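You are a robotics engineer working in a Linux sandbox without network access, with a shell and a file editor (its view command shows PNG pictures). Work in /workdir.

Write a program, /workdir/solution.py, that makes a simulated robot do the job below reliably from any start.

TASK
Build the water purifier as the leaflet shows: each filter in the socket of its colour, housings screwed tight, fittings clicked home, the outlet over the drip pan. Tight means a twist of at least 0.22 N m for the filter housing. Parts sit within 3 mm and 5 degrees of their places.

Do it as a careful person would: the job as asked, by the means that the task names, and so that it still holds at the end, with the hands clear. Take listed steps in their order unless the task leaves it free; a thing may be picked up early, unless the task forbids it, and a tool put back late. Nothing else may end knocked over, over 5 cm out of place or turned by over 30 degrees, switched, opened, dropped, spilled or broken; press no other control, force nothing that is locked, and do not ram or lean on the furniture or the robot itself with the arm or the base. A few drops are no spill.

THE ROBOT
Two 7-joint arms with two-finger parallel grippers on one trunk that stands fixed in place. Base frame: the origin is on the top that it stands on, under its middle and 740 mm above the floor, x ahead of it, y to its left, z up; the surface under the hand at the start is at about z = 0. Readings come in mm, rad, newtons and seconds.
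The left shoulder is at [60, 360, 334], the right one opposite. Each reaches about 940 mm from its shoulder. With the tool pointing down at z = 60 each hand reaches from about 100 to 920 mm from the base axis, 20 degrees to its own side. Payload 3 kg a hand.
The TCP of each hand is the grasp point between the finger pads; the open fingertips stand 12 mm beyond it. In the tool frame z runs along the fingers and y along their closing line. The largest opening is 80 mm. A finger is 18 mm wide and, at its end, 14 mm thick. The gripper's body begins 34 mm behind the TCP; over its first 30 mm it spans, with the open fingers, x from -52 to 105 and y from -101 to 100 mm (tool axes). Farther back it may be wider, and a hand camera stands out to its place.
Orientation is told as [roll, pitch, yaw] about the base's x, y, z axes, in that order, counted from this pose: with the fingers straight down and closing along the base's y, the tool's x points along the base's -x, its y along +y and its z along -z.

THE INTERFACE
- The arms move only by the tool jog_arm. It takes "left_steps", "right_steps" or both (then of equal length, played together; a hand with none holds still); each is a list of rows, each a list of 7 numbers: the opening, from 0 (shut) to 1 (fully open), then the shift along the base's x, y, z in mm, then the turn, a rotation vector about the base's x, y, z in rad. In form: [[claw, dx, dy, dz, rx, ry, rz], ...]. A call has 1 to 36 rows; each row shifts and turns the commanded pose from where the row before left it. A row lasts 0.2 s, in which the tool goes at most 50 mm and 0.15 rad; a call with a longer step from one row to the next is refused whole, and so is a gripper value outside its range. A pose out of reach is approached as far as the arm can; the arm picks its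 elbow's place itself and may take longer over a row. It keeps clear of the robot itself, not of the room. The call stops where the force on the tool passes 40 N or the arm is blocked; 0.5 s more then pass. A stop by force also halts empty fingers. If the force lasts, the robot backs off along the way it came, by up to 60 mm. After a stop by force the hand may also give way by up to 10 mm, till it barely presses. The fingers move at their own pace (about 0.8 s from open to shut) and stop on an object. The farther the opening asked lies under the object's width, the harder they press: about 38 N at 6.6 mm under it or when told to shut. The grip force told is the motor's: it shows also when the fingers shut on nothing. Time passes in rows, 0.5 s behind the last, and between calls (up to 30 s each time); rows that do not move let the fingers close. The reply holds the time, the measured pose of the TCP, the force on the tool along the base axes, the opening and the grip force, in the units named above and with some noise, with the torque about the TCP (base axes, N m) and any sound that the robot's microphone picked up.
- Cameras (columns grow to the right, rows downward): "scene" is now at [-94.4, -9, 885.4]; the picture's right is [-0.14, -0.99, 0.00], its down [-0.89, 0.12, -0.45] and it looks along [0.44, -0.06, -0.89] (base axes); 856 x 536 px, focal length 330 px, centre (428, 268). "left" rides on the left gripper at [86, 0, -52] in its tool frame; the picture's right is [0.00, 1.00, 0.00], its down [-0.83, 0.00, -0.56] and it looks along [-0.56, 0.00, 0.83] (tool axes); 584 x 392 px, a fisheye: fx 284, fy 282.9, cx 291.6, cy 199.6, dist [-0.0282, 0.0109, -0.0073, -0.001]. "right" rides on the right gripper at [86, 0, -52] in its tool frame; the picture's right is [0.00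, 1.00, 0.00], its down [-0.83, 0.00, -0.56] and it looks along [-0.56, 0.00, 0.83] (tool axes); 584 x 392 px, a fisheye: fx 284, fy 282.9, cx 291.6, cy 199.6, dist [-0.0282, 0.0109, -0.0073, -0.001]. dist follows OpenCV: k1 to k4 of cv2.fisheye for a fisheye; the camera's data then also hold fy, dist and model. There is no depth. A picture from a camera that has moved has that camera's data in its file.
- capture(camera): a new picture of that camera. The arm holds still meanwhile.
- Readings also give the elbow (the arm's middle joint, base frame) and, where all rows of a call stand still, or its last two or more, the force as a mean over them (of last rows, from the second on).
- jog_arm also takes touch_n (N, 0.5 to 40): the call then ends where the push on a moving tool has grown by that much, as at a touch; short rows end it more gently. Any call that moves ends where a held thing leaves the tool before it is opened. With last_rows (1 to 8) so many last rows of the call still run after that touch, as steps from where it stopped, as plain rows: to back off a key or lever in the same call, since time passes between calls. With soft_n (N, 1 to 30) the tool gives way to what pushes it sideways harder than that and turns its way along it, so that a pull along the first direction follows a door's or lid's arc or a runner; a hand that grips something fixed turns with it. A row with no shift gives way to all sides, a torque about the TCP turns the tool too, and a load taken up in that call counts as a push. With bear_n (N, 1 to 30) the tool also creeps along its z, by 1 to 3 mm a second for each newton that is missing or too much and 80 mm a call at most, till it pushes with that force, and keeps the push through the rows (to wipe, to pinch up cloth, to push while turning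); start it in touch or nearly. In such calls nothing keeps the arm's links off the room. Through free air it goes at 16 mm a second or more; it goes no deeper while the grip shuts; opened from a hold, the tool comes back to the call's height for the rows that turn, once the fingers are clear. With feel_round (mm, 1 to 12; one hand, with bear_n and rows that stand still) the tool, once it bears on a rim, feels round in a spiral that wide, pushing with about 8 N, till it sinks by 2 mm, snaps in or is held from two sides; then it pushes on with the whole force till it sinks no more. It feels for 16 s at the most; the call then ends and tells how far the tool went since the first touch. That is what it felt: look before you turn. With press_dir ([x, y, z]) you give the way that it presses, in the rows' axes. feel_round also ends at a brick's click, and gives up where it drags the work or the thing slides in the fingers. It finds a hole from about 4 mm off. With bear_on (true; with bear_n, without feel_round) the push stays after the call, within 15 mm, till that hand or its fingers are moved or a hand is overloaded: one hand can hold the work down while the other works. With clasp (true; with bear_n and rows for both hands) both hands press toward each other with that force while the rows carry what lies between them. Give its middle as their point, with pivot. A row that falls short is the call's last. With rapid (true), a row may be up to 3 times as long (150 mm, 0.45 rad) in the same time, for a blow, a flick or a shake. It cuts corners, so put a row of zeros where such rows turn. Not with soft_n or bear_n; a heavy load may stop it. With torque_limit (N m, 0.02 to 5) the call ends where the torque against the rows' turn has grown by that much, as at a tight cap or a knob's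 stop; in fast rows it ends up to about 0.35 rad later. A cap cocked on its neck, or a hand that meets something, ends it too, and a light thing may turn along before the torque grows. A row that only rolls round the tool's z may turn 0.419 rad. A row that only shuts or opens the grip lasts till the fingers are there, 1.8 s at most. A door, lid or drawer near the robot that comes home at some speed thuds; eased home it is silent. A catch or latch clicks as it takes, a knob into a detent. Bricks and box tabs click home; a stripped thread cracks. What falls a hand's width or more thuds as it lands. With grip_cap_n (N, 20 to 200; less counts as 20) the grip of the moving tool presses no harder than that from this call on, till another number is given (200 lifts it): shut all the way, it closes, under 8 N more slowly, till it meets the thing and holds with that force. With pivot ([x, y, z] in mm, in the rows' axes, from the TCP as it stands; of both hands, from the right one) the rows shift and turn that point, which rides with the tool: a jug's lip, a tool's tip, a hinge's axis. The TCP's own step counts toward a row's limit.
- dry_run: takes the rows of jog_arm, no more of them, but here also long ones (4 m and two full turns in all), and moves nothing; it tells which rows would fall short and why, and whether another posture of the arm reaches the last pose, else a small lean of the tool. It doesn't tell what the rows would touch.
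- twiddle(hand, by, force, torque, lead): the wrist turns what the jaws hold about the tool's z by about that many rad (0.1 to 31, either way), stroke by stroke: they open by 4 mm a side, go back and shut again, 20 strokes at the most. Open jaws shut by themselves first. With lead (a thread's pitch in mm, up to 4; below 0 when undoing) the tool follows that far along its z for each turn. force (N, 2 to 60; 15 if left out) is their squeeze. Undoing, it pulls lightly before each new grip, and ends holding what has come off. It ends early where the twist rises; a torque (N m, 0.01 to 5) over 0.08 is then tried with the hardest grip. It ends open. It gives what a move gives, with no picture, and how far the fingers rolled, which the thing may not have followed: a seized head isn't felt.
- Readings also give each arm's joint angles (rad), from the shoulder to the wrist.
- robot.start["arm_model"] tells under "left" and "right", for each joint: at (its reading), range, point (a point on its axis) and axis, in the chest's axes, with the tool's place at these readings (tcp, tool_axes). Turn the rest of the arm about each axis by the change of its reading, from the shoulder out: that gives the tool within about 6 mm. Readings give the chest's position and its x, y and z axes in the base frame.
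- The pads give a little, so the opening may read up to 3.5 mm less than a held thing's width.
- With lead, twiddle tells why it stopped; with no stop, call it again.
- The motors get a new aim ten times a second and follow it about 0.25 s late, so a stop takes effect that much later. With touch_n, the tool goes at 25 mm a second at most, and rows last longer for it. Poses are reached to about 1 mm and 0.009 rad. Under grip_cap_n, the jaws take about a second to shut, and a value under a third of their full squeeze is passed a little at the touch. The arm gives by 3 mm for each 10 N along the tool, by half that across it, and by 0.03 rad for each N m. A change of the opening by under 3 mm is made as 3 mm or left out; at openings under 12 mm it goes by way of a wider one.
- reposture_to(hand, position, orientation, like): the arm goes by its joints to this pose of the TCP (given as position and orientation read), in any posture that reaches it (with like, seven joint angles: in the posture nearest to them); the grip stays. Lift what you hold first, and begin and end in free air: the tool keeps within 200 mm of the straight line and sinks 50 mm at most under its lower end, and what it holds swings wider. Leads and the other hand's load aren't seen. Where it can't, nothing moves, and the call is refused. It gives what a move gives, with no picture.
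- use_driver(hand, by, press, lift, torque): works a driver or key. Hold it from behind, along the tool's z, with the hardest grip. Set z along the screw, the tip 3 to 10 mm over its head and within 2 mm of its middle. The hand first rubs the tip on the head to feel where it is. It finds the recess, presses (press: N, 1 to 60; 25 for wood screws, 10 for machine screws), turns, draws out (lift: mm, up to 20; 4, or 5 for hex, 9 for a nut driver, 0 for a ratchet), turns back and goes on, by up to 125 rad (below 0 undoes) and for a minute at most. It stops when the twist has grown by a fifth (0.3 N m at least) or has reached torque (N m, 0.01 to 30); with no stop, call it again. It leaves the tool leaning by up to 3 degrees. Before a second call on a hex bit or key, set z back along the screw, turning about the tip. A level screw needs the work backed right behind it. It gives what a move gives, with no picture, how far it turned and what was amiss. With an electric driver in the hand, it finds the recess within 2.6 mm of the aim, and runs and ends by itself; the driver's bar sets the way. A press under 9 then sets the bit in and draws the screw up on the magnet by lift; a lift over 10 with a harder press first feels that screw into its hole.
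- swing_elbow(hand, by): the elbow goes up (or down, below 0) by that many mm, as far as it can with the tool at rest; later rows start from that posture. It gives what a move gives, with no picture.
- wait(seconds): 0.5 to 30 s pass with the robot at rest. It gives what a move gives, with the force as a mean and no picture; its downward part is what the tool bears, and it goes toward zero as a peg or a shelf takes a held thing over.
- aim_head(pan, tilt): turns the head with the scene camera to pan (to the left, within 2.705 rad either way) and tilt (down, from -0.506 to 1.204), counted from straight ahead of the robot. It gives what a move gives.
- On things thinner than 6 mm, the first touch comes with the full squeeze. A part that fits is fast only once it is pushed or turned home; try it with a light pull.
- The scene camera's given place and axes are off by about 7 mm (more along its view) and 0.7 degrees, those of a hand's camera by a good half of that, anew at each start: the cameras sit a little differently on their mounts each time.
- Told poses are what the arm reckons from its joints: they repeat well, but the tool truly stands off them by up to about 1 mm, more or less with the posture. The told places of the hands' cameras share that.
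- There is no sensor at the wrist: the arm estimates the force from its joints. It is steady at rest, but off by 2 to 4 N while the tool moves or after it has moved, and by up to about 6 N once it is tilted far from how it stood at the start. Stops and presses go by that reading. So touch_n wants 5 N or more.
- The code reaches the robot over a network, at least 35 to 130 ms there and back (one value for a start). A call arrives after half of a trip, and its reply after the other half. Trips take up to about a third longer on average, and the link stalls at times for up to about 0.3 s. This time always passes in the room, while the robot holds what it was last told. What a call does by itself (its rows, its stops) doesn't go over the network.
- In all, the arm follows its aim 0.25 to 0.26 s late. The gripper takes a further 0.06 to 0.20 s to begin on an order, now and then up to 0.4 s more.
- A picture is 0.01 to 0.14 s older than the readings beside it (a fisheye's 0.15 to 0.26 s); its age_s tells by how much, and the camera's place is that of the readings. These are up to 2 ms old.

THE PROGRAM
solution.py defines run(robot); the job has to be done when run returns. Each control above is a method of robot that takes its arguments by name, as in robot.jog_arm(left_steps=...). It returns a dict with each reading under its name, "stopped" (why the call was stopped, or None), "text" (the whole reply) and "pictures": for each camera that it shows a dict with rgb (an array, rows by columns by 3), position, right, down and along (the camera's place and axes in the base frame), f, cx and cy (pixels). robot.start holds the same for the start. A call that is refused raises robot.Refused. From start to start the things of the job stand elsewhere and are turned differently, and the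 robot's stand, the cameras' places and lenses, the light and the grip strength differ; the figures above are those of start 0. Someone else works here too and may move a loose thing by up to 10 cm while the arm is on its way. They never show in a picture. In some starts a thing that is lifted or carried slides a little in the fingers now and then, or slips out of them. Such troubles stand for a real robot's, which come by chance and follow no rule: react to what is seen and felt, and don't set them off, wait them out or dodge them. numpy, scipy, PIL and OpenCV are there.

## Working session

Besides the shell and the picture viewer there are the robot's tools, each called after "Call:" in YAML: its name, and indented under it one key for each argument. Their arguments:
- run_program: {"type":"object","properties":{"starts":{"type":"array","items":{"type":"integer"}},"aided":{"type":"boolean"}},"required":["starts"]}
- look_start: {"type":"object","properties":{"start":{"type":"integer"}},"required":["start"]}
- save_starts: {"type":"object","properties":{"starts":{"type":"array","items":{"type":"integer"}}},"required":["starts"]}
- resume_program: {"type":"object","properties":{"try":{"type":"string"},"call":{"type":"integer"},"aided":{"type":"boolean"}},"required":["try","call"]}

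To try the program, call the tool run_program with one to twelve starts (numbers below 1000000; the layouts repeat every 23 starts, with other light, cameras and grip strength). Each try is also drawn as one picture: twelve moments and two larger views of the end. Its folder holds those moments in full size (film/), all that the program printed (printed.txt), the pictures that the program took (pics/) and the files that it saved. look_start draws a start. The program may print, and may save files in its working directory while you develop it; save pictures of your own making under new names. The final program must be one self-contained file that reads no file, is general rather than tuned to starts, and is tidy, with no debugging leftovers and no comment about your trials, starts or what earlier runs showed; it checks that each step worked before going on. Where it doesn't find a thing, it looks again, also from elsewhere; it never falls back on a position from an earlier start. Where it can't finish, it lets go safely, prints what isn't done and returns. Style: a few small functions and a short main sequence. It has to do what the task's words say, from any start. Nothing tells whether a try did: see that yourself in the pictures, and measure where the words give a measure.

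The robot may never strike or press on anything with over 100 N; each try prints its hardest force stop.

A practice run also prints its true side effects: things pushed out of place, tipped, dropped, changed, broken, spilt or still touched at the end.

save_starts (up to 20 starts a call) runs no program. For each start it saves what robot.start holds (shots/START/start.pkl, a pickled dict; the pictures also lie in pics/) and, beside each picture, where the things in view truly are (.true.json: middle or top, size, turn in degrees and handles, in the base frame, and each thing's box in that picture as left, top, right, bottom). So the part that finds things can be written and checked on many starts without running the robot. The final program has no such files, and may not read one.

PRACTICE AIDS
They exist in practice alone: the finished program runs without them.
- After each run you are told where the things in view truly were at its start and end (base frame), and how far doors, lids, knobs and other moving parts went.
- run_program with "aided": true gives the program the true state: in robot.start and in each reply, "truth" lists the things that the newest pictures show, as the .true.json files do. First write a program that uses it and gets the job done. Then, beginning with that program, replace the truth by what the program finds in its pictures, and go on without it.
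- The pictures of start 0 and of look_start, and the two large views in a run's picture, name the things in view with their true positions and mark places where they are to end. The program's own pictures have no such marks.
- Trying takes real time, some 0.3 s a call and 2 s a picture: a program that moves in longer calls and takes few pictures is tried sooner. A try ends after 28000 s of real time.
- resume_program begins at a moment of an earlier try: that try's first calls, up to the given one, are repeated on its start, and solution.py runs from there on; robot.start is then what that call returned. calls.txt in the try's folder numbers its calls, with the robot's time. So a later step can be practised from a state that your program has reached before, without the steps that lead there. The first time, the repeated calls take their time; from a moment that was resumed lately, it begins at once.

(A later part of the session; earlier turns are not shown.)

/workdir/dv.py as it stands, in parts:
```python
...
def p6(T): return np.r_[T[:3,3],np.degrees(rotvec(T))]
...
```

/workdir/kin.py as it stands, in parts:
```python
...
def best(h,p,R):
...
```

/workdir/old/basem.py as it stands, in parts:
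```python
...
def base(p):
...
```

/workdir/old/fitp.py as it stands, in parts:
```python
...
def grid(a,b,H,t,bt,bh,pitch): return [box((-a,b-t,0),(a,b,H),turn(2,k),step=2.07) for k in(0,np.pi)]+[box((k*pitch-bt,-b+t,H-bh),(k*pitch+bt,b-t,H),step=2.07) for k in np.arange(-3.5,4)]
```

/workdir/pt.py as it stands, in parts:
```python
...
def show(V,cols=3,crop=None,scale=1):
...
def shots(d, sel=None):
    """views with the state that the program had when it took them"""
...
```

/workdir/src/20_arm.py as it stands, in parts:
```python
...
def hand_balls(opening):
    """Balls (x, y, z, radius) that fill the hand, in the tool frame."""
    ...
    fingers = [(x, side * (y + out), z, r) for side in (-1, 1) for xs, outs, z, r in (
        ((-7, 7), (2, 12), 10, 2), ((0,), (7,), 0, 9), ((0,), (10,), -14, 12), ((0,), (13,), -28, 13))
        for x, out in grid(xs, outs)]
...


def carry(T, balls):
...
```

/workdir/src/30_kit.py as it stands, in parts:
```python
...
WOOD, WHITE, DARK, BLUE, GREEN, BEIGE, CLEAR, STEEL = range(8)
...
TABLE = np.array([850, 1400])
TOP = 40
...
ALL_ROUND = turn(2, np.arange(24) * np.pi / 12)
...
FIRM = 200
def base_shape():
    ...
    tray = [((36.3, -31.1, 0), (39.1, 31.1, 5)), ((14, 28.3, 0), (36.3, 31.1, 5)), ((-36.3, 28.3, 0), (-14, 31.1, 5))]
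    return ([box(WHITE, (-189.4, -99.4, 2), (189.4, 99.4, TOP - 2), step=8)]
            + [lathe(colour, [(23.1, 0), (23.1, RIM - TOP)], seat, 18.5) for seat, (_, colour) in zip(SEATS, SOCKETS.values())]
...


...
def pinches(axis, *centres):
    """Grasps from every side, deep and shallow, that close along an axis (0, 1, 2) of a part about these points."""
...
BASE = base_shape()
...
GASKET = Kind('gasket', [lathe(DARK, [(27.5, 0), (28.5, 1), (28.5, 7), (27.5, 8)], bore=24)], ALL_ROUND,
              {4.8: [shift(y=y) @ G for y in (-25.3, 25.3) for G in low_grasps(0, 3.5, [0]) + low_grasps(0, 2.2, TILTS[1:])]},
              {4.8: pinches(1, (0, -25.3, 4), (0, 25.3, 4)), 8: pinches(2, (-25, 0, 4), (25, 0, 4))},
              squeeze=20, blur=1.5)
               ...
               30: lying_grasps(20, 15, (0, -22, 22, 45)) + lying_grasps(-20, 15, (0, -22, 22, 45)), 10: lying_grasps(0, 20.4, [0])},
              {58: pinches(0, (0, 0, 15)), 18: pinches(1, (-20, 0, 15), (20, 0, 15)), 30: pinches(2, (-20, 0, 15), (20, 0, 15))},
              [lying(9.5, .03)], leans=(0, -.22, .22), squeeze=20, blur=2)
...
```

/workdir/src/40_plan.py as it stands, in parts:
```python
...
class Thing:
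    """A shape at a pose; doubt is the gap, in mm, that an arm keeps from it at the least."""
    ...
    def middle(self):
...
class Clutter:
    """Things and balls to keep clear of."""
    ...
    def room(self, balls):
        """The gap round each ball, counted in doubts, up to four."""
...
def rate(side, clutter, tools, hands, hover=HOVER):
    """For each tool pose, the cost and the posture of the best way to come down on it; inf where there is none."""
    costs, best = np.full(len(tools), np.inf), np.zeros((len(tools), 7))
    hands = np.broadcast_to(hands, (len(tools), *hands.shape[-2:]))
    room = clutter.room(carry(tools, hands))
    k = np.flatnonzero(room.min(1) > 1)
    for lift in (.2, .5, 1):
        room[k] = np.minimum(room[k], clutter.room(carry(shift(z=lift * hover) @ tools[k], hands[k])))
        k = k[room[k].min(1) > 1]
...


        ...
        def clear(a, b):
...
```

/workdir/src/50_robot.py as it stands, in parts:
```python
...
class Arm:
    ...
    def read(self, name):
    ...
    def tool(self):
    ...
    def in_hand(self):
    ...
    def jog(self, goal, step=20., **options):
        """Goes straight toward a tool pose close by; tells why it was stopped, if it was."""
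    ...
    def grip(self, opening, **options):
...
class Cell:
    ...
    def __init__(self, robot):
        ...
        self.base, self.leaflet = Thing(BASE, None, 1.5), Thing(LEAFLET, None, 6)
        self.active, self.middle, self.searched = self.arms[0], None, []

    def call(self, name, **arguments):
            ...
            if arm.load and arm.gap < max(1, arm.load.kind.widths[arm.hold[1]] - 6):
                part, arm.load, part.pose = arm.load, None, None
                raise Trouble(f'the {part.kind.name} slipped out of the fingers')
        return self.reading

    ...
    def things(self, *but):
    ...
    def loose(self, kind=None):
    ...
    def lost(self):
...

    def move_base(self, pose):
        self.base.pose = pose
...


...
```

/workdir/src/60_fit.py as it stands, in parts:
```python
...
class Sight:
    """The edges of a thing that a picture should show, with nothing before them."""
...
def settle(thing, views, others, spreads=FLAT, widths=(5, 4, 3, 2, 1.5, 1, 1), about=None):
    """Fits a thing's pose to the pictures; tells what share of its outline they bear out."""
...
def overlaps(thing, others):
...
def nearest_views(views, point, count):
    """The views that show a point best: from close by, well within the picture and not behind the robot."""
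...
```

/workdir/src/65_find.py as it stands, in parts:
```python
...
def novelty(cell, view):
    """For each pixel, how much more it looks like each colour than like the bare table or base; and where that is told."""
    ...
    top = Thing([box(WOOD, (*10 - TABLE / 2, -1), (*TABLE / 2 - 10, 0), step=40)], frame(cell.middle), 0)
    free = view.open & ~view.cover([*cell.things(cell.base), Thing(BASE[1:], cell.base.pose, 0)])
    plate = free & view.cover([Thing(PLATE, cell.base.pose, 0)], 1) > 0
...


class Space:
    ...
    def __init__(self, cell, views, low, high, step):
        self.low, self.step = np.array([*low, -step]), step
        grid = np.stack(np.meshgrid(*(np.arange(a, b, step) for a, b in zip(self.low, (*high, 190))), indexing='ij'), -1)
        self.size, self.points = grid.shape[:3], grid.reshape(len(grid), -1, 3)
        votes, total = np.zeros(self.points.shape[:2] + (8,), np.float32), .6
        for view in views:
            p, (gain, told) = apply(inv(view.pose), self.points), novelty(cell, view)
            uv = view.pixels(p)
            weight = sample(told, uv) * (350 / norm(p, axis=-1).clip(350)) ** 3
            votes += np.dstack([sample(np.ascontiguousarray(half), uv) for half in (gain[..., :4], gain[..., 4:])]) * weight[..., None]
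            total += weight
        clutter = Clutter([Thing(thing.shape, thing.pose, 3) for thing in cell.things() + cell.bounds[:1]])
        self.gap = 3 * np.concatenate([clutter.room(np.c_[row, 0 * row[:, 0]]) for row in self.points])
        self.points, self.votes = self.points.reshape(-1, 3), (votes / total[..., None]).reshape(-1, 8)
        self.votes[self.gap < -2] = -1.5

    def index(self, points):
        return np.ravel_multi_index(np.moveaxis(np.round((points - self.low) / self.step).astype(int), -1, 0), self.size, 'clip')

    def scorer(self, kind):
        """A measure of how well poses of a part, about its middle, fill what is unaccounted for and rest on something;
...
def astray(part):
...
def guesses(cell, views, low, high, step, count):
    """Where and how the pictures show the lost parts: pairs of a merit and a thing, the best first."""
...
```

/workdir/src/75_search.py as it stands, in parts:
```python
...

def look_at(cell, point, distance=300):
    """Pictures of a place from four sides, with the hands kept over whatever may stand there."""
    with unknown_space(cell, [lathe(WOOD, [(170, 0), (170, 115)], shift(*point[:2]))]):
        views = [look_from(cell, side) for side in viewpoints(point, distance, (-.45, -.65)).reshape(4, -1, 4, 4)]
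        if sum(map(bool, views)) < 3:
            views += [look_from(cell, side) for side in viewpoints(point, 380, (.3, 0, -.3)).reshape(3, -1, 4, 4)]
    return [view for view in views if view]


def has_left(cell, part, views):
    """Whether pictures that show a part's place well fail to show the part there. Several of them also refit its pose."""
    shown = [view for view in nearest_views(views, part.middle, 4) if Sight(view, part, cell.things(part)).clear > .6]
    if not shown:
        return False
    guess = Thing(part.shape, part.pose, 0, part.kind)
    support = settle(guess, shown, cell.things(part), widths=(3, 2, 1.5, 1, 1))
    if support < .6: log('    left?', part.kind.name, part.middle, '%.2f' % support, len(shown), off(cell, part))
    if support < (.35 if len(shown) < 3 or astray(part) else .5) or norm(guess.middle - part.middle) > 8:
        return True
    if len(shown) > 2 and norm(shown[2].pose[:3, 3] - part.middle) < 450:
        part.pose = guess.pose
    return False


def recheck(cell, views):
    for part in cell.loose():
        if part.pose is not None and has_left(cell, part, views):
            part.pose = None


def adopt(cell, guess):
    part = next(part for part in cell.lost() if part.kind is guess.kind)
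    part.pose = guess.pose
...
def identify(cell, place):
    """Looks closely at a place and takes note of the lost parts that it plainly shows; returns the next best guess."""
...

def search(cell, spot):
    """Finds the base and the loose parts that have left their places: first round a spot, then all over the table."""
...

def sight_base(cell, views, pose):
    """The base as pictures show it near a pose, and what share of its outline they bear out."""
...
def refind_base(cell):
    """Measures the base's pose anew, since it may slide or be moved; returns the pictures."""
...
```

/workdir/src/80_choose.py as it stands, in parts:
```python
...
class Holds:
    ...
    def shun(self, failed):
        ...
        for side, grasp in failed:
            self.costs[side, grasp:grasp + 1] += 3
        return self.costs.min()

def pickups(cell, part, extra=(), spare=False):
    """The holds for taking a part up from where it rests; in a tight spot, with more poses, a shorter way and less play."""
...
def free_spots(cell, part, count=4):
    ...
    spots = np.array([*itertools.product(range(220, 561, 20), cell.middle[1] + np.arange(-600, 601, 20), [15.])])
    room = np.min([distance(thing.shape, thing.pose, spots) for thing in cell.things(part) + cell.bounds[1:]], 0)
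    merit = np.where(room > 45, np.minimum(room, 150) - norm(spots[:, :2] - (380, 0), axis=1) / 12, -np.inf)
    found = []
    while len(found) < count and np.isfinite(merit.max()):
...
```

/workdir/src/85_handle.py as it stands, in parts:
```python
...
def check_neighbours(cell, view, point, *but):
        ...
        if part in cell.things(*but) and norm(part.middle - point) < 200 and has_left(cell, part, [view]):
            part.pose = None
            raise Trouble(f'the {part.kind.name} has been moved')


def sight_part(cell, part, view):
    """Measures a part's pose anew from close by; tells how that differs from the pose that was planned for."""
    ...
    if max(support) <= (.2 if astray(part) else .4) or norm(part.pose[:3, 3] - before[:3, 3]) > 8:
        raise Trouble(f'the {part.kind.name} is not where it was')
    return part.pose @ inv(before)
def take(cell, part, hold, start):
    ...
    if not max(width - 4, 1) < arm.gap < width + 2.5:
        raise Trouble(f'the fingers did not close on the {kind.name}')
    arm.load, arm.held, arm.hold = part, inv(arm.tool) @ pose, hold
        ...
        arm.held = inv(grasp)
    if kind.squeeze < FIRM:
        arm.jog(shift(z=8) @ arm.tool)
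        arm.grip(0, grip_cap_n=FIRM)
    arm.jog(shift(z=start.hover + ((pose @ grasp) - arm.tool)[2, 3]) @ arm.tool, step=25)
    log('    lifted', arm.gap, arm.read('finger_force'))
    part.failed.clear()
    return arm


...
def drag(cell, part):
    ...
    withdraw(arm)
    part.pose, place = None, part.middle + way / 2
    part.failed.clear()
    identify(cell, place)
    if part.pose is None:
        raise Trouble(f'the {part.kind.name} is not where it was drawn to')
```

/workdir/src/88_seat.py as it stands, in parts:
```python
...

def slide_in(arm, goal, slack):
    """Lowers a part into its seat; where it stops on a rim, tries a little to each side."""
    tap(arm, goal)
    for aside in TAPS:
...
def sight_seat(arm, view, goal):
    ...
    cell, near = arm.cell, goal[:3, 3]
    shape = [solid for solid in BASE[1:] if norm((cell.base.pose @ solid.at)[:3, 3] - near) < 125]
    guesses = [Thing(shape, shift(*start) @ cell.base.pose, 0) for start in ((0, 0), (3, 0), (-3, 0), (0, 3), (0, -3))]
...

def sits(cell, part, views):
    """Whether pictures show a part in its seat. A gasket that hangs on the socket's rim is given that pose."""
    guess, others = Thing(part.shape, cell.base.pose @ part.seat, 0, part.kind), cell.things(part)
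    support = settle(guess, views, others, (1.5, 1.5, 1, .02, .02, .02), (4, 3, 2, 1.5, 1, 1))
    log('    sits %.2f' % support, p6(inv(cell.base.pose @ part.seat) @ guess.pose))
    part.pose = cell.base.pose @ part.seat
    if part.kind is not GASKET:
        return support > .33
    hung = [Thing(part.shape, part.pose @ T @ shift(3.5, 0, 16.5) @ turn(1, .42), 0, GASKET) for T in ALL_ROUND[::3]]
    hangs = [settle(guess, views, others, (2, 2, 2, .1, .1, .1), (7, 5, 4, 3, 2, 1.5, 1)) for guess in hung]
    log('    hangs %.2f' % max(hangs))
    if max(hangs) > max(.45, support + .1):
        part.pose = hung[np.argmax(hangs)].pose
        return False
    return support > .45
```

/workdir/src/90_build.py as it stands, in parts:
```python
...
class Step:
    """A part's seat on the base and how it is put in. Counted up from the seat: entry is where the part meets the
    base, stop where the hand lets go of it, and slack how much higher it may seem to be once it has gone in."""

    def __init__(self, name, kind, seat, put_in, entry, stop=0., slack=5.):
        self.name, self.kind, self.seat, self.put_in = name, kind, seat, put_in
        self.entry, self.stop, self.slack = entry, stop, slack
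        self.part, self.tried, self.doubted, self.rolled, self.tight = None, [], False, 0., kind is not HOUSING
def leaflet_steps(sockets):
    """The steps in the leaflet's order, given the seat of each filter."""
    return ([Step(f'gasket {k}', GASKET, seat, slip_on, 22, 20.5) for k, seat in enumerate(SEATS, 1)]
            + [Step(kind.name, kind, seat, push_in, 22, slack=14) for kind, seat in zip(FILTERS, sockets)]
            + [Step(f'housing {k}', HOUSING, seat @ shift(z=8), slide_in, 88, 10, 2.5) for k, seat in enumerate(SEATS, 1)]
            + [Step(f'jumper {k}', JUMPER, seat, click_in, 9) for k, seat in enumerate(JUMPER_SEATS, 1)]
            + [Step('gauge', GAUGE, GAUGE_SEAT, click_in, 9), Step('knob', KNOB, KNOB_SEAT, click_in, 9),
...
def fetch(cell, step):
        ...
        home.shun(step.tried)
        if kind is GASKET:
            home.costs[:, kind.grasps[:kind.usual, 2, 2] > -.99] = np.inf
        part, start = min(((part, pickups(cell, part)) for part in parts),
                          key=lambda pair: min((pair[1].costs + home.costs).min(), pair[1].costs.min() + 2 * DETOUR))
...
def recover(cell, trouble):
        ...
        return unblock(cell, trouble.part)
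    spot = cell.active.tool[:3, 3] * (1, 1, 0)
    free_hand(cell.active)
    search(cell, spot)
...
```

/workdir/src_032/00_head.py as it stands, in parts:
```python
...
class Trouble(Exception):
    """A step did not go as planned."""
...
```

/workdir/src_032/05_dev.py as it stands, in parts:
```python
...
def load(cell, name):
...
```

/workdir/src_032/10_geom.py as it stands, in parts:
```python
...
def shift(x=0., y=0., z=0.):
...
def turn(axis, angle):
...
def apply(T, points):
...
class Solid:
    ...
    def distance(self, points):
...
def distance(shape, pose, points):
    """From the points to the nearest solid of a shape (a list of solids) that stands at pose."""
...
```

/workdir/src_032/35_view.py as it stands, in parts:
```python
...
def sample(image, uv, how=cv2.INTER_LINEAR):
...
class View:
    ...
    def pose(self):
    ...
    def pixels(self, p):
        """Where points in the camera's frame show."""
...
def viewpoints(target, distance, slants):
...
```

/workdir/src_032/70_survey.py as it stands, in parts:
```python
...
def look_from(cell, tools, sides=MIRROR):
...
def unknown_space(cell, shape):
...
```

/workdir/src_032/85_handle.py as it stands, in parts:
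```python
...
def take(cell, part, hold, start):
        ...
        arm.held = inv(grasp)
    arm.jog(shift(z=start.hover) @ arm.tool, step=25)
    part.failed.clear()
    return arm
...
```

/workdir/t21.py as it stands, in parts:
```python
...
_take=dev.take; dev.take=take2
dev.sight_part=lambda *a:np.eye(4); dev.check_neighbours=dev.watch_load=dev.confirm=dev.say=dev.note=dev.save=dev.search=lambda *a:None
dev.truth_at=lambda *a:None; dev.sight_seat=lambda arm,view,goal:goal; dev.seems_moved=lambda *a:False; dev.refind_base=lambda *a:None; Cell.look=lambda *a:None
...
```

View /workdir/v/a.png

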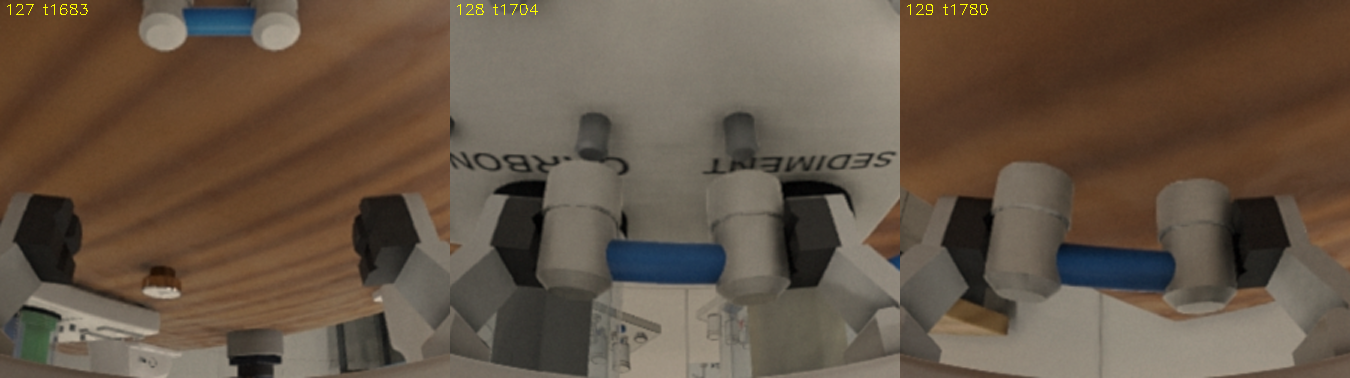

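```bash
cd /workdir; python - <<'E'
from pt import *
V=[v for v in shots('runs/034_start34',lambda r:any(abs(r['reading']['time']-t+3)<4 for t in (2656,2694,2730)))]
for v in V:
    j=[p for p in v.parts if p.kind is JUMPER and p.seat is None][0]
    H=hand_balls(64); print(v.k,round(v.t),v.name,p6(inv(v.base.pose)@v.tool).round(),'jumper',p6(inv(v.base.pose)@j.pose).round(), v.r['reading'][v.name+'_force'])
    for dz in (0,-7,-17,-30,-45):
        B=carry(shift(z=dz)@v.tool,H); best=min(((distance(t.shape,t.pose,B[:,:3])-B[:,3]).min(),(distance(t.shape,t.pose,B[:,:3])-B[:,3]).argmin(),t.kind.name if t.kind else 'base') for t in v.parts+[v.base] if t.pose is not None and t is not j)
        print('   ',dz,round(best[0],1),H[best[1]],best[2])
show(V,3,scale=.8)
E
```

```text
219 2654 right [ 91.   8. 101. -99. -99. -41.] jumper [ 91.  -2.  50. -88.   0.   3.] [-2.5, 8.4, 1.5]
    0 2.8 [ 7. 44. 10.  2.] housing
    -7 2.8 [ 7. 44. 10.  2.] housing
    -17 2.8 [ 7. 44. 10.  2.] housing
    -30 2.8 [ 7. 44. 10.  2.] housing
    -45 2.5 [-7. 44. 10.  2.] base
224 2692 left [ 91.   8. 101. -98. -99. -41.] jumper [ 91.  -2.  49. -88.   0.   3.] [-1.6, -2.5, 0.8]
    0 2.6 [ 7. 44. 10.  2.] housing
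    -7 2.6 [ 7. 44. 10.  2.] housing
    -17 2.6 [ 7. 44. 10.  2.] housing
    -30 2.6 [ 7. 44. 10.  2.] housing
    -45 2.4 [-7. 44. 10.  2.] base
229 2728 right [ 91.   8.  99. -99. -99. -41.] jumper [ 91.  -2.  49. -88.   0.   2.] [0.4, 6.4, -0.7]
    0 2.8 [ 7. 44. 10.  2.] housing
    -7 2.8 [ 7. 44. 10.  2.] housing
    -17 2.8 [ 7. 44. 10.  2.] housing
    -30 2.8 [ 7. 44. 10.  2.] housing
    -45 1.0 [-7. 44. 10.  2.] base
```

View /workdir/v/a.png

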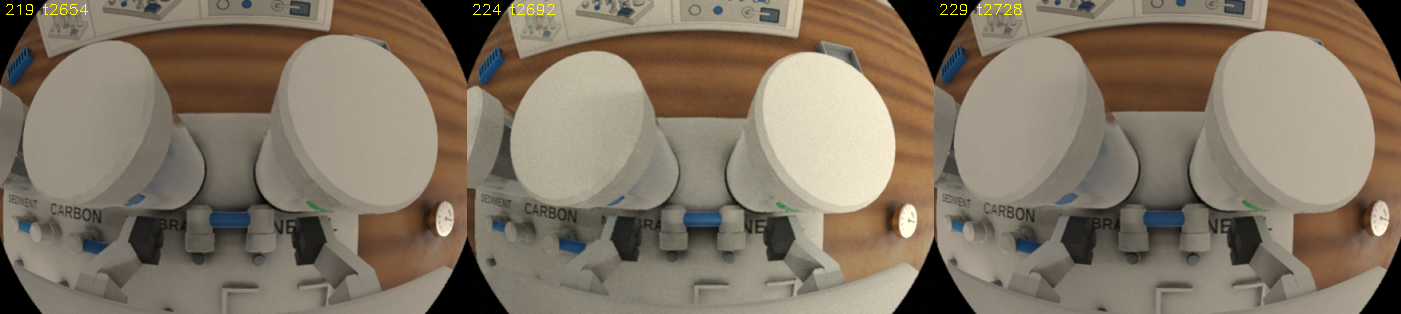

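```bash
cd /workdir; rm -rf src_034; cp -r src src_034; cat > ed.py <<'E'
def sub(f,a,b):
    f='/workdir/src/'+f; s=open(f).read(); assert s.count(a)==1,(f,a,s.count(a)); open(f,'w').write(s.replace(a,b))
def between(f,a,b,new):
    f='/workdir/src/'+f; s=open(f).read(); i=s.index(a); j=s.index(b,i) if b else len(s); open(f,'w').write(s[:i]+new+s[j:])
E
python - <<'E'
from ed import *
# base plate top
sub('30_kit.py',"return ([box(WHITE, (-189.4, -99.4, 2), (189.4, 99.4, TOP - 2), step=8)]","return ([box(WHITE, (-189.4, -99.4, 2), (189.4, 99.4, TOP - 2), step=8), box(WHITE, (-188, -98, 9), (188, 98, TOP), step=500)]")
sub('88_seat.py',"for solid in BASE[1:] if","for solid in BASE[2:] if")
sub('65_find.py',"Thing(BASE[1:], cell.base.pose, 0)","Thing(BASE[2:], cell.base.pose, 0)")
sub('20_arm.py',"((-7, 7), (2, 12), 10, 2), ((0,), (7,), 0, 9),","((-7, 7), (2, 12), 10, 2), ((-7, 7), (12,), 1, 2), ((0,), (7,), 0, 9),")
# memory
sub('40_plan.py','''    costs, best = np.full(len(tools), np.inf), np.zeros((len(tools), 7))
    hands = np.broadcast_to(hands, (len(tools), *hands.shape[-2:]))
''','''    costs, best = np.full(len(tools), np.inf), np.zeros((len(tools), 7))
    hands = np.broadcast_to(hands, (len(tools), *hands.shape[-2:]))
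    if len(tools) > 300:
        halves = [rate(side, clutter, *half, hover) for half in zip(np.array_split(tools, 2), np.array_split(hands, 2))]
        return [np.concatenate(both) for both in zip(*halves)]
''')
between('65_find.py',"        grid = np.stack(np.meshgrid(*(np.arange(a, b, step)","    def index(",'''        grid = np.stack(np.meshgrid(*(np.arange(a, b, step) for a, b in zip(self.low, (*high, 190))), indexing='ij'), -1)
        votes, total = np.zeros(grid.shape[:3] + (8,), np.float32), np.full(grid.shape[:3], .6, np.float32)
        for view in views:
            gain, told = novelty(cell, view)
            halves = gain[..., :4].copy(), gain[..., 4:].copy()
            for k, points in enumerate(grid):
                p = apply(inv(view.pose), points)
                uv = view.pixels(p)
                weight = sample(told, uv) * (350 / norm(p, axis=-1).clip(350)) ** 3
                votes[k] += np.dstack([sample(half, uv) for half in halves]) * weight[..., None]
                total[k] += weight
        votes /= total[..., None]
        clutter = Clutter([Thing(thing.shape, thing.pose, 3) for thing in cell.things() + cell.bounds])
        self.gap = 3 * np.concatenate([clutter.room(np.dstack([points, 0 * points[..., 0]])).ravel() for points in grid])
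        self.size, self.points, self.votes = grid.shape[:3], grid.reshape(-1, 3), votes.reshape(-1, 8)
        self.votes[self.gap < -2] = -1.5

''')
# grips
sub('85_handle.py','''    if kind.squeeze < FIRM:
        arm.jog(shift(z=8) @ arm.tool)
        arm.grip(0, grip_cap_n=FIRM)
    arm.jog(shift(z=start.hover + ((pose @ grasp) - arm.tool)[2, 3]) @ arm.tool, step=25)
''','''    arm.jog(shift(z=start.hover) @ arm.tool, step=25)
''')
sub('88_seat.py','''    slide_in(arm, goal, slack)
    for force in (20, 26, 31, 36):''','''    slide_in(arm, goal, slack)
    arm.grip(0, grip_cap_n=FIRM)
    for force in (20, 26, 31, 36):''')
sub('30_kit.py',"{58: pinches(0, (0, 0, 15)), 18:","{58: pinches(0, (0, 0, 5), (0, 0, 15), (0, 0, 22)), 18:")
sub('80_choose.py',"            self.costs[side, grasp:grasp + 1] += 3\n","            self.costs[:, grasp:grasp + 1] += 2\n            self.costs[side, grasp:grasp + 1] += 1.5\n")
# lean at the seat
sub('90_build.py','''stop where the hand lets go of it, and slack how much higher it may seem to be once it has gone in."""''','''stop where the hand lets go of it, and slack how much higher it may seem to be once it has gone in.
    The hand leans by no more than lean, in degrees."""''')
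sub('90_build.py',"entry, stop=0., slack=5.):","entry, stop=0., slack=5., lean=180):")
sub('90_build.py',"self.entry, self.stop, self.slack = entry, stop, slack","self.entry, self.stop, self.slack, self.lean = entry, stop, slack, np.radians(lean)")
sub('90_build.py',"slip_on, 22, 20.5)","slip_on, 22, 20.5, lean=5)")
sub('90_build.py',"JUMPER, seat, click_in, 9)","JUMPER, seat, click_in, 9, lean=50)")
sub('90_build.py','''        if kind is GASKET:
            home.costs[:, kind.grasps[:kind.usual, 2, 2] > -.99] = np.inf
''','''        home.costs[:, -kind.grasps[:kind.usual, 2, 2] < np.cos(step.lean)] = np.inf
''')
# leads
sub('50_robot.py',"self.active, self.middle, self.searched = self.arms[0], None, []","self.active, self.middle, self.leads, self.searched = self.arms[0], None, [], []")
sub('50_robot.py','''                part, arm.load, part.pose = arm.load, None, None
''','''                part, arm.load, part.pose = arm.load, None, arm.tool @ arm.held
                self.lose(part)
''')
sub('50_robot.py','''    def move_base(self, pose):''','''    def lose(self, part):
        """Forgets a part's pose, but keeps its last place as a lead for the search."""
        self.leads.append(part.middle * (1, 1, 0))
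        part.pose = None

    def move_base(self, pose):''')
sub('85_handle.py','''            part.pose = None
            raise Trouble(f'the {part.kind.name} has been moved')''','''            cell.lose(part)
            raise Trouble(f'the {part.kind.name} has been moved')''')
sub('85_handle.py','''        raise Trouble(f'the {part.kind.name} is not where it was')''','''        cell.lose(part)
        raise Trouble(f'the {part.kind.name} is not where it was')''')
sub('85_handle.py','''        raise Trouble(f'the fingers did not close on the {kind.name}')''','''        cell.lose(part)
        raise Trouble(f'the fingers did not close on the {kind.name}')''')
sub('85_handle.py','''        part.pose = None
        identify(cell, goal[:3, 3])
        if part.pose is None:
            raise Trouble(f'the {part.kind.name} is not where it was set down')
''','''        refind(cell, part)
''')
sub('85_handle.py','''    part.pose, place = None, part.middle + way / 2
    part.failed.clear()
    identify(cell, place)
    if part.pose is None:
        raise Trouble(f'the {part.kind.name} is not where it was drawn to')
''','''    part.failed.clear()
    refind(cell, part)
''')
sub('80_choose.py','''    room = np.min([distance(thing.shape, thing.pose, spots) for thing in cell.things(part) + cell.bounds[1:]], 0)
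''','''    room = np.min([distance(thing.shape, thing.pose, spots) for thing in cell.things(part) + cell.bounds[1:]]
                  + [norm(spots - lead, axis=1) - 100 for lead in cell.leads], 0)
''')
between('75_search.py',"def look_at(","def adopt(",'''def look_at(cell, point, distance=300):
    """Pictures of a place from four sides, with the hands kept over whatever may stand on the table."""
    with unknown_space(cell, [box(WOOD, (-100, -1200, 0), (900, 1200, 115), step=5000)]):
        views = [look_from(cell, side) for side in viewpoints(point, distance, (-.45, -.65)).reshape(4, -1, 4, 4)]
        if sum(map(bool, views)) < 3:
            views += [look_from(cell, side) for side in viewpoints(point, 380, (.3, 0, -.3)).reshape(3, -1, 4, 4)]
    return [view for view in views if view]


def has_left(cell, part, views):
    """Whether pictures that show a part's place well fail to show the part there. Several close ones also refit its pose."""
    shown = [view for view in nearest_views(views, part.middle, 4)
             if norm(view.pose[:3, 3] - part.middle) < 600 and Sight(view, part, cell.things(part)).clear > .6]
    if not shown:
        return False
    guess = Thing(part.shape, part.pose, 0, part.kind)
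    support = settle(guess, shown, cell.things(part), (3, 3, .15, .001, .001, .05), (3, 2, 1.5, 1, 1))
    if support < .5: log('    left?', part.kind.name, part.middle, '%.2f' % support, len(shown), off(cell, part))
    if len(shown) < 3 or astray(part):
        return support < .27
    if support > .6 and norm(shown[2].pose[:3, 3] - part.middle) < 450:
        part.pose = guess.pose
    return support < .42


def recheck(cell, views):
    for part in cell.loose():
        if part.pose is not None and has_left(cell, part, views):
            cell.lose(part)


''')
between('75_search.py',"def search(","def sight_base(",'''def refind(cell, part):
    """Looks how a part has come to lie."""
    cell.lose(part)
    identify(cell, cell.leads[-1])
    if part.pose is None:
        raise Trouble(f'the {part.kind.name} is not where it was left')
    cell.leads.pop()


def sweep(cell, views, spot, reach):
    """Places where pictures of a wide area may show the lost parts, the likeliest first."""
    recheck(cell, views)
    low, high = cell.middle[:2] - TABLE / 2, cell.middle[:2] + TABLE / 2
    found = guesses(cell, views, np.maximum(low, spot[:2] - reach), np.minimum(high, spot[:2] + reach), 5, 30)
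    found.sort(key=lambda pair: .3 * sum(norm(pair[1].middle - place) < 70 for place in cell.searched) - pair[0])
    log('  sweep', reach, [(g.kind.name, g.middle.round().tolist(), round(m, 2)) for m, g in found[:4]], 't%.0f' % cell.reading['time'])
    return [guess.middle for _, guess in found]


def search(cell, spot):
    """Finds the base and the parts that have left their places: at the leads, then round a spot, then all over the table."""
    views, doubtful, places = refind_base(cell), [], []
    recheck(cell, views)

    def visit(targets, count):
        for place in targets:
            if count and (cell.lost() or not places) and all(norm((place - other)[:2]) > 60 for other in places):
                count -= 1
                places.append(place)
                log('  place', place.round(), 't%.0f' % cell.reading['time'])
                doubtful.extend(identify(cell, place))

    visit(cell.leads, 8)
    if cell.lost():
        views += look_at(cell, spot, 360)
        visit(sweep(cell, views, spot, 330), len(cell.lost()) + 1)
    if cell.lost():
        with unknown_table(cell):
            views += survey(cell, 60)
        visit(sweep(cell, views, spot, 2000), len(cell.lost()) + 2)
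    cell.leads, cell.searched = [], cell.searched + places if cell.lost() else []
    for merit, guess in sorted(doubtful, key=lambda pair: -pair[0]):
        if merit > .5 and any(part.kind is guess.kind for part in cell.lost()) and not overlaps(guess, cell.things(cell.base)):
            adopt(cell, guess)


''')
sub('90_build.py','''    spot = cell.active.tool[:3, 3] * (1, 1, 0)
    free_hand''','''    cell.leads.append(spot := cell.active.tool[:3, 3] * (1, 1, 0))
    free_hand''')
# gaskets that stick on the socket
between('88_seat.py',"def sits(",None,'''def sits(cell, part, views):
    """Whether pictures show a part in its seat. A gasket that sticks on its socket is given that pose."""
    part.pose = cell.base.pose @ part.seat
    guess, others = Thing(part.shape, part.pose, 0, part.kind), cell.things(part)
    support = settle(guess, views, others, (1.5, 1.5, 1, .02, .02, .02), (4, 3, 2, 1.5, 1, 1))
    log('    sits %.2f' % support, p6(inv(cell.base.pose @ part.seat) @ guess.pose))
    if part.kind is not GASKET:
        return support > .33
    ways = shift(3.5, 0, 16.5) @ turn(1, .42), shift(0, 0, 12) @ turn(1, .15)
    stuck = [Thing(part.shape, part.pose @ T @ way, 0, GASKET) for T in ALL_ROUND[::3] for way in ways]
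    supports = [settle(other, views, others, (2, 2, 2, .1, .1, .1), (7, 5, 4, 3, 2, 1.5, 1)) for other in stuck]
    log('    hangs %.2f' % max(supports), p6(inv(part.pose) @ stuck[np.argmax(supports)].pose))
    if max(supports) > max(.45, support + .1) and stuck[np.argmax(supports)].pose[2, 3] > TOP + 5:
        part.pose = stuck[np.argmax(supports)].pose
        return False
    return support > .55 and norm(guess.middle - part.middle) < 3
''')
E
cat > t69.py <<'E'
# replay of the gasket check on the picture after each release
from pt import *
import dev,re,sys
class C: pass
for d in sys.argv[1:]:
    seen=set()
    for v in shots(d,lambda r:r['name']!='scene' and not r['loads'] and any(s is not None for _,s in r['parts'][:4]) and all(s is None for _,s in r['parts'][4:])):
        for i,p in enumerate(v.parts[:4]):
            if p.seat is not None and i not in seen:
                seen.add(i); c=C(); c.base=v.base; c.things=lambda *b:[t for t in v.parts+[v.base] if t.pose is not None and t not in b]
                out=[]; dev.log=lambda *a:out.append(' '.join(map(str,a)).strip()); ok=sits(c,p,[v])
                T=[t for t in v.truth if t['name']=='gasket' and norm(np.subtract(t['centre'],(v.base.pose@p.seat)[:3,3])[:2])<20]
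                print(d[-8:],ok,re.sub(r' +',' ',' '.join(out))[:110],[(t['centre'][2],t['tilt']) for t in T])
E
(python t69.py runs/034_start{29,34,43} > tmp/a.txt &); time python t69.py runs/034_start{45,47,49} runs/029_start32; cat tmp/a.txt
```

```text
_start45 True sits 0.84 [-0.35 0.18 -0.56 1.42 -0.12 -0. ] hangs 0.62 [-0.89 -2.06 8.15 8.19 1.63 44.32] [(44.0, 0)]
_start45 False sits 0.56 [2.5 0.11 0.37 0.14 0.02 0. ] hangs 0.83 [ 0.52 0.61 14.32 -3.45 17.81 44.37] [(59.0, 19)]
_start45 True sits 0.81 [-1.28 0.99 -0.39 0.48 0.58 0. ] hangs 0.49 [ 1.88 0.93 8.35 5.96 10.39 -134.19] [(44.0, 0)]
_start45 False sits 0.20 [-0.79 0.15 0.15 0. -0.04 -0. ] hangs 0.74 [ -0.42 1.64 15.5 -12.22 11.81 46.09] [(59.0, 18)]
_start47 False sits 0.24 [-0.43 0.5 0.13 -0.03 -0.01 -0. ] hangs 0.79 [ -0.26 0.18 14.77 -21.4 2.46 134.79] [(59.0, 18)]
_start47 True sits 0.90 [-0.54 -0.31 0.01 -0.03 0.4 -0. ] hangs 0.72 [ 0.9 -0.32 7.3 -5.34 8.4 -44.29] [(44.0, 0)]
_start49 False sits 0.22 [-0.55 0.25 0.02 0.08 -0.06 -0. ] hangs 0.83 [ -0.41 -0.21 14.86 -8.41 -12.18 90.56] [(59.0, 15)]
_start49 False sits 0.69 [-5.75 2.31 1.71 -0.23 0.41 0. ] hangs 0.87 [ -0.42 -0.11 14.17 8.11 -8.56 -90.51] [(59.0, 12)]
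_start49 True sits 0.80 [ 0.01 0.55 -0.24 0.02 -0.49 -0. ] hangs 0.57 [-2.57 0.71 8.12 2.65 -3.14 -0.2 ] [(44.0, 0)]
_start49 True sits 0.77 [-0.27 -0.33 -0.58 -0.2 0.41 -0. ] hangs 0.57 [ 2.41 0.53 9. -5.28 -7.08 -135.06] [(44.0, 0)]
_start32 False sits 0.21 [-0.58 1.06 0.18 0.01 -0.04 -0. ] hangs 0.85 [ -0.71 0.17 14.71 13.25 15.35 -178.11] [(59.0, 14)]
_start32 True sits 0.91 [ 1.31 0.29 -0.09 -0.16 -0.48 -0. ] hangs 0.71 [ -0.08 -0.35 7.2 12.68 7.5 -179.04] [(44.0, 0)]
_start32 True sits 0.81 [ 1.28 -0.11 -0.39 0.35 -0.39 0. ] hangs 0.65 [-0.67 -2.16 8.24 5.87 -0.92 44.59] [(44.0, 0)]
_start32 True sits 0.79 [ 1.13 0.77 -0.71 0.04 -0.46 0. ] hangs 0.54 [-1.74 0.64 8.48 3.65 -4.24 -0.27] [(44.0, 0)]
_start29 True sits 0.83 [-0.06 0.18 -0.31 0.86 0.55 0. ] hangs 0.62 [ 1.57 -0.26 6.91 -8.25 3.27 -179.62] [(44.0, 0)]
_start29 True sits 0.88 [ 0.06 0.27 -0.63 0.01 -0.54 -0. ] hangs 0.72 [ -1.41 -0.49 7.63 16.33 7.79 -178.71] [(44.0, 0)]
_start29 False sits 0.57 [2.51 4.91 1.59 0.1 0.56 0. ] hangs 0.77 [ 0.3 0.06 11.9 -3.5 -6.94 -90.03] [(56.0, 9)]
_start34 True sits 0.82 [ 0.29 -0.26 -0.59 -0.52 -0.49 0. ] hangs 0.57 [-3.16 0.1 8.3 -8.95 4.11 0.67] [(44.0, 0)]
_start34 True sits 0.87 [ 0.83 -0.4 -0.38 -0.21 -0.37 -0. ] hangs 0.66 [ -0.75 0.11 7.72 -11.34 -1.84 90.36] [(44.0, 0)]
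_start34 False sits 0.57 [ 0.23 1.8 0.47 -0.12 0.02 -0. ] hangs 0.91 [ -1.19 -0.64 15.45 35.42 19.45 -172.66] [(59.0, 27)]
_start34 True sits 0.78 [-0.85 0.01 -0.82 0.55 0.34 0. ] hangs 0.54 [-0.23 -2.67 9.25 8.32 2.85 89.31] [(44.0, 0)]
_start43 True sits 0.84 [ 0.64 -0.15 -0.4 0.06 -0.92 -0. ] hangs 0.56 [-1.45 -1.36 7.72 -4.81 -4.96 45.41] [(44.0, 0)]
_start43 True sits 0.90 [ 0.14 0.54 -0.38 0.14 -0.38 0. ] hangs 0.70 [ -1.14 -0.21 7.26 16.22 2.89 -179.11] [(44.0, 0)]
_start43 True sits 0.80 [ 0.53 0.08 -0.79 0.64 0.49 -0. ] hangs 0.60 [ 2.66 -0.7 7.92 -7.82 6.44 -179.4 ] [(44.0, 0)]
_start43 True sits 0.78 [ 0.26 0.24 -0.37 0.06 -0.5 -0. ] hangs 0.55 [-1.94 0.12 7.82 2.48 -5.26 -0.18] [(44.0, 0)]
real	0m13.675s
user	0m11.597s
sys	0m0.488s
```

```bash
cd /workdir; python - <<'E'
from ed import *
sub('75_search.py','''    with unknown_space(cell, [box(WOOD, (-100, -1200, 0), (900, 1200, 115), step=5000)]):
''','''    arm = cell.active
    if (low := (carry(arm.tool, arm.in_hand()) @ (0, 0, 1, -1)).min()) < 120:
        arm.jog(shift(z=140 - low) @ arm.tool, step=30)
    with unknown_space(cell, [box(WOOD, (-100, -1200, 0), (900, 1200, 115), step=5000)]):
''')
E
cat > t70.py <<'E'
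from pt import *
from xp import restore
import resource,time,dev
class R: pass
def mem(tag): print(tag,resource.getrusage(0).ru_maxrss//1024,'MB %.0fs'%time.process_time(),flush=True)
def state(d,k):
    r=pickle.load(open(d+'/p%03d.pkl'%k,'rb')); rb=R(); rb.start=r['reading']; dev.save=lambda *a:None
    import xp; xp.save=lambda *a:None
    return restore(rb,d,k)
if __name__=='__main__':
    d='runs/034_start34'; mem('start')
    for k in (186,219):
        cell=state(d,k); j=[p for p in cell.parts if p.kind is JUMPER and p.seat is None][0]
        if j.pose is None: continue
        h=pickups(cell,j,spare=True); c=h.costs.min(0); print(k,p6(inv(cell.base.pose)@j.pose).round(),h.hover,[(int(i),JUMPER.widths[i],round(c[i],1),JUMPER.grasps[i][:3,3].round().tolist()) for i in np.argsort(c)[:5]]); mem('jumper')
    cell=state(d,25); g=cell.loose(GASKET)[0]; pickups(cell,g,spare=True); mem('gasket')
    V=list(shots(d,set(range(2,20)))); cell=state(d,19); cell.lose(cell.parts[0]); cell.lose(cell.parts[9]); print(cell.leads)
    sweep(cell,V,np.zeros(3),2000); mem('sweep')
E
python t70.py; ./lg.sh runs/034_start49 130 | grep -B4 -A4 "close on the housing"
```

```text
start 87 MB 1s
219 [ 91.  -2.  50. -88.   0.   3.] 45 [(49, np.int64(58), np.float64(0.7), [0.0, 7.0, 3.0]), (69, np.int64(58), np.float64(0.7), [-0.0, -7.0, 3.0]), (312, np.int64(30), np.float64(inf), [20.0, 1.0, 15.0]), (313, np.int64(30), np.float64(inf), [20.0, 7.0, 15.0]), (314, np.int64(30), np.float64(inf), [20.0, 1.0, 15.0])]
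jumper 144 MB 2s
gasket 169 MB 4s
STEP housing 4 t1999
 take housing right t1999 grasp 16 w 53 lean 26 hover 90 open 68
 sight housing [0.6 0.3] [2.0 -0.1 0.0] err [0.5 0.9 -1.1]
 gap 55.6 27.5 [-0.5 0.0 -0.5 -0.1 0.2 -0.0]
!! the fingers did not close on the housing t2030
 refind base 0.9 [-0. -0.2 0.0 -0.0 0. 0.0]
 true [0.2 -0.5] -0.2
!! no free way for the left arm t2068
 refind base 0.9 [-0.2 0.0 0.0 -0.0 0.0 0.0]Traceback (most recent call last):
  File "/workdir/t70.py", line 17, in <module>
    V=list(shots(d,set(range(2,20)))); cell=state(d,19); cell.lose(cell.parts[0]); cell.lose(cell.parts[9]); print(cell.leads)
                                                         ~~~~~~~~~^^^^^^^^^^^^^^^
  File "/workdir/src/50_robot.py", line 166, in lose
    self.leads.append(part.middle * (1, 1, 0))
                      ^^^^^^^^^^^
  File "/workdir/src/40_plan.py", line 18, in middle
    return self.pose[:3, 3] + (self.pose[:3, :3] @ self.kind.middle if self.kind else 0)
           ~~~~~~~~~^^^^^^^
TypeError: 'NoneType' object is not subscriptable
```

```bash
cd /workdir; sed -i 's/dev.note=dev.save=dev.search=/dev.note=dev.save=dev.search=dev.say=/' t21.py; (timeout 570 python t21.py 0 1 2 3 4 5 6 > tmp/r1.txt 2>&1 &) ; timeout 570 python t21.py 7 8 9 10 11 12 13 > tmp/r2.txt 2>&1; sleep 5; cat tmp/r1.txt tmp/r2.txt | sed -E 's/ (gas|fil|hou|gau|kno|pan|gri|out):[LR]\([0-3]\)//g'
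```

```text
0 67s  gas:R4:-0/16(6) gas:R4:-0/16(8) hou:R57:-90/90(4) jum:R(1) jum:L(0) jum:R(3) jum:L(0) jum:R(1) jum:L(1) jum:L(0) gau:L40:-35/32_(3)
1 65s  gas:L4:-0/16(10) gas:R4:-29/17(4) jum:L(1) jum:L(1) jum:R(1) jum:L(1) jum:L(2) jum:R(0)
2 74s  gas:L4:-0/16(3) jum:R57:60/22(3) jum:R(0) jum:R(2) jum:R(1) jum:R(0) jum:L30:-158/15(4) jum:R(2)
3 110s  gas:R4:-0/16(10) jum:R(1) jum:R(0) jum:L(2) jum:R(1) jum:R(1) jum:R(1) jum:R(0)
4 91s  [housing] jum:L(1) jum:R(0) jum:L(2) jum:R(0) jum:L(1)
5 94s  gas:L4:52/17(4) hou:L57:75/90(3) jum:L(1) jum:R(1) jum:R(0) jum:L(2) jum:R(0) jum:L(1)
7 63s  gas:L4:-0/16(4) jum:L(2) jum:R(0) jum:L(1) jum:R(0) jum:L(1) jum:L(1)
8 77s  gas:R4:-0/16(3) gas:L4:-0/16(4) jum:L57:-45/22(3) jum:R(1) jum:L(1) jum:L(1) jum:R57:60/22(4) jum:L(1)
9 77s  gas:R4:42/17(3) jum:L(2) jum:L(1) jum:L(1) jum:L(0) jum:L(1) jum:L(0) pan:L71:52/21(5)
10 141s  hou:R57:75/90(7) [no free way for the right arm] hou:R57:75/90(11) [no free way for the right arm] jum:L(1) jum:L(3) jum:R(1) jum:L(2) jum:R(1) jum:R(0)
11 95s  hou:L57:75/90(4) hou:L53:90/50(5) jum:R(2) jum:R(0) jum:L(3) jum:L(2) jum:L10:-180/20_(6) jum:R(1) jum:R(0)
12 85s  jum:L(1) jum:R(0) jum:L(1) jum:R(1) jum:L(2) out:L9:70/55(3)
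```

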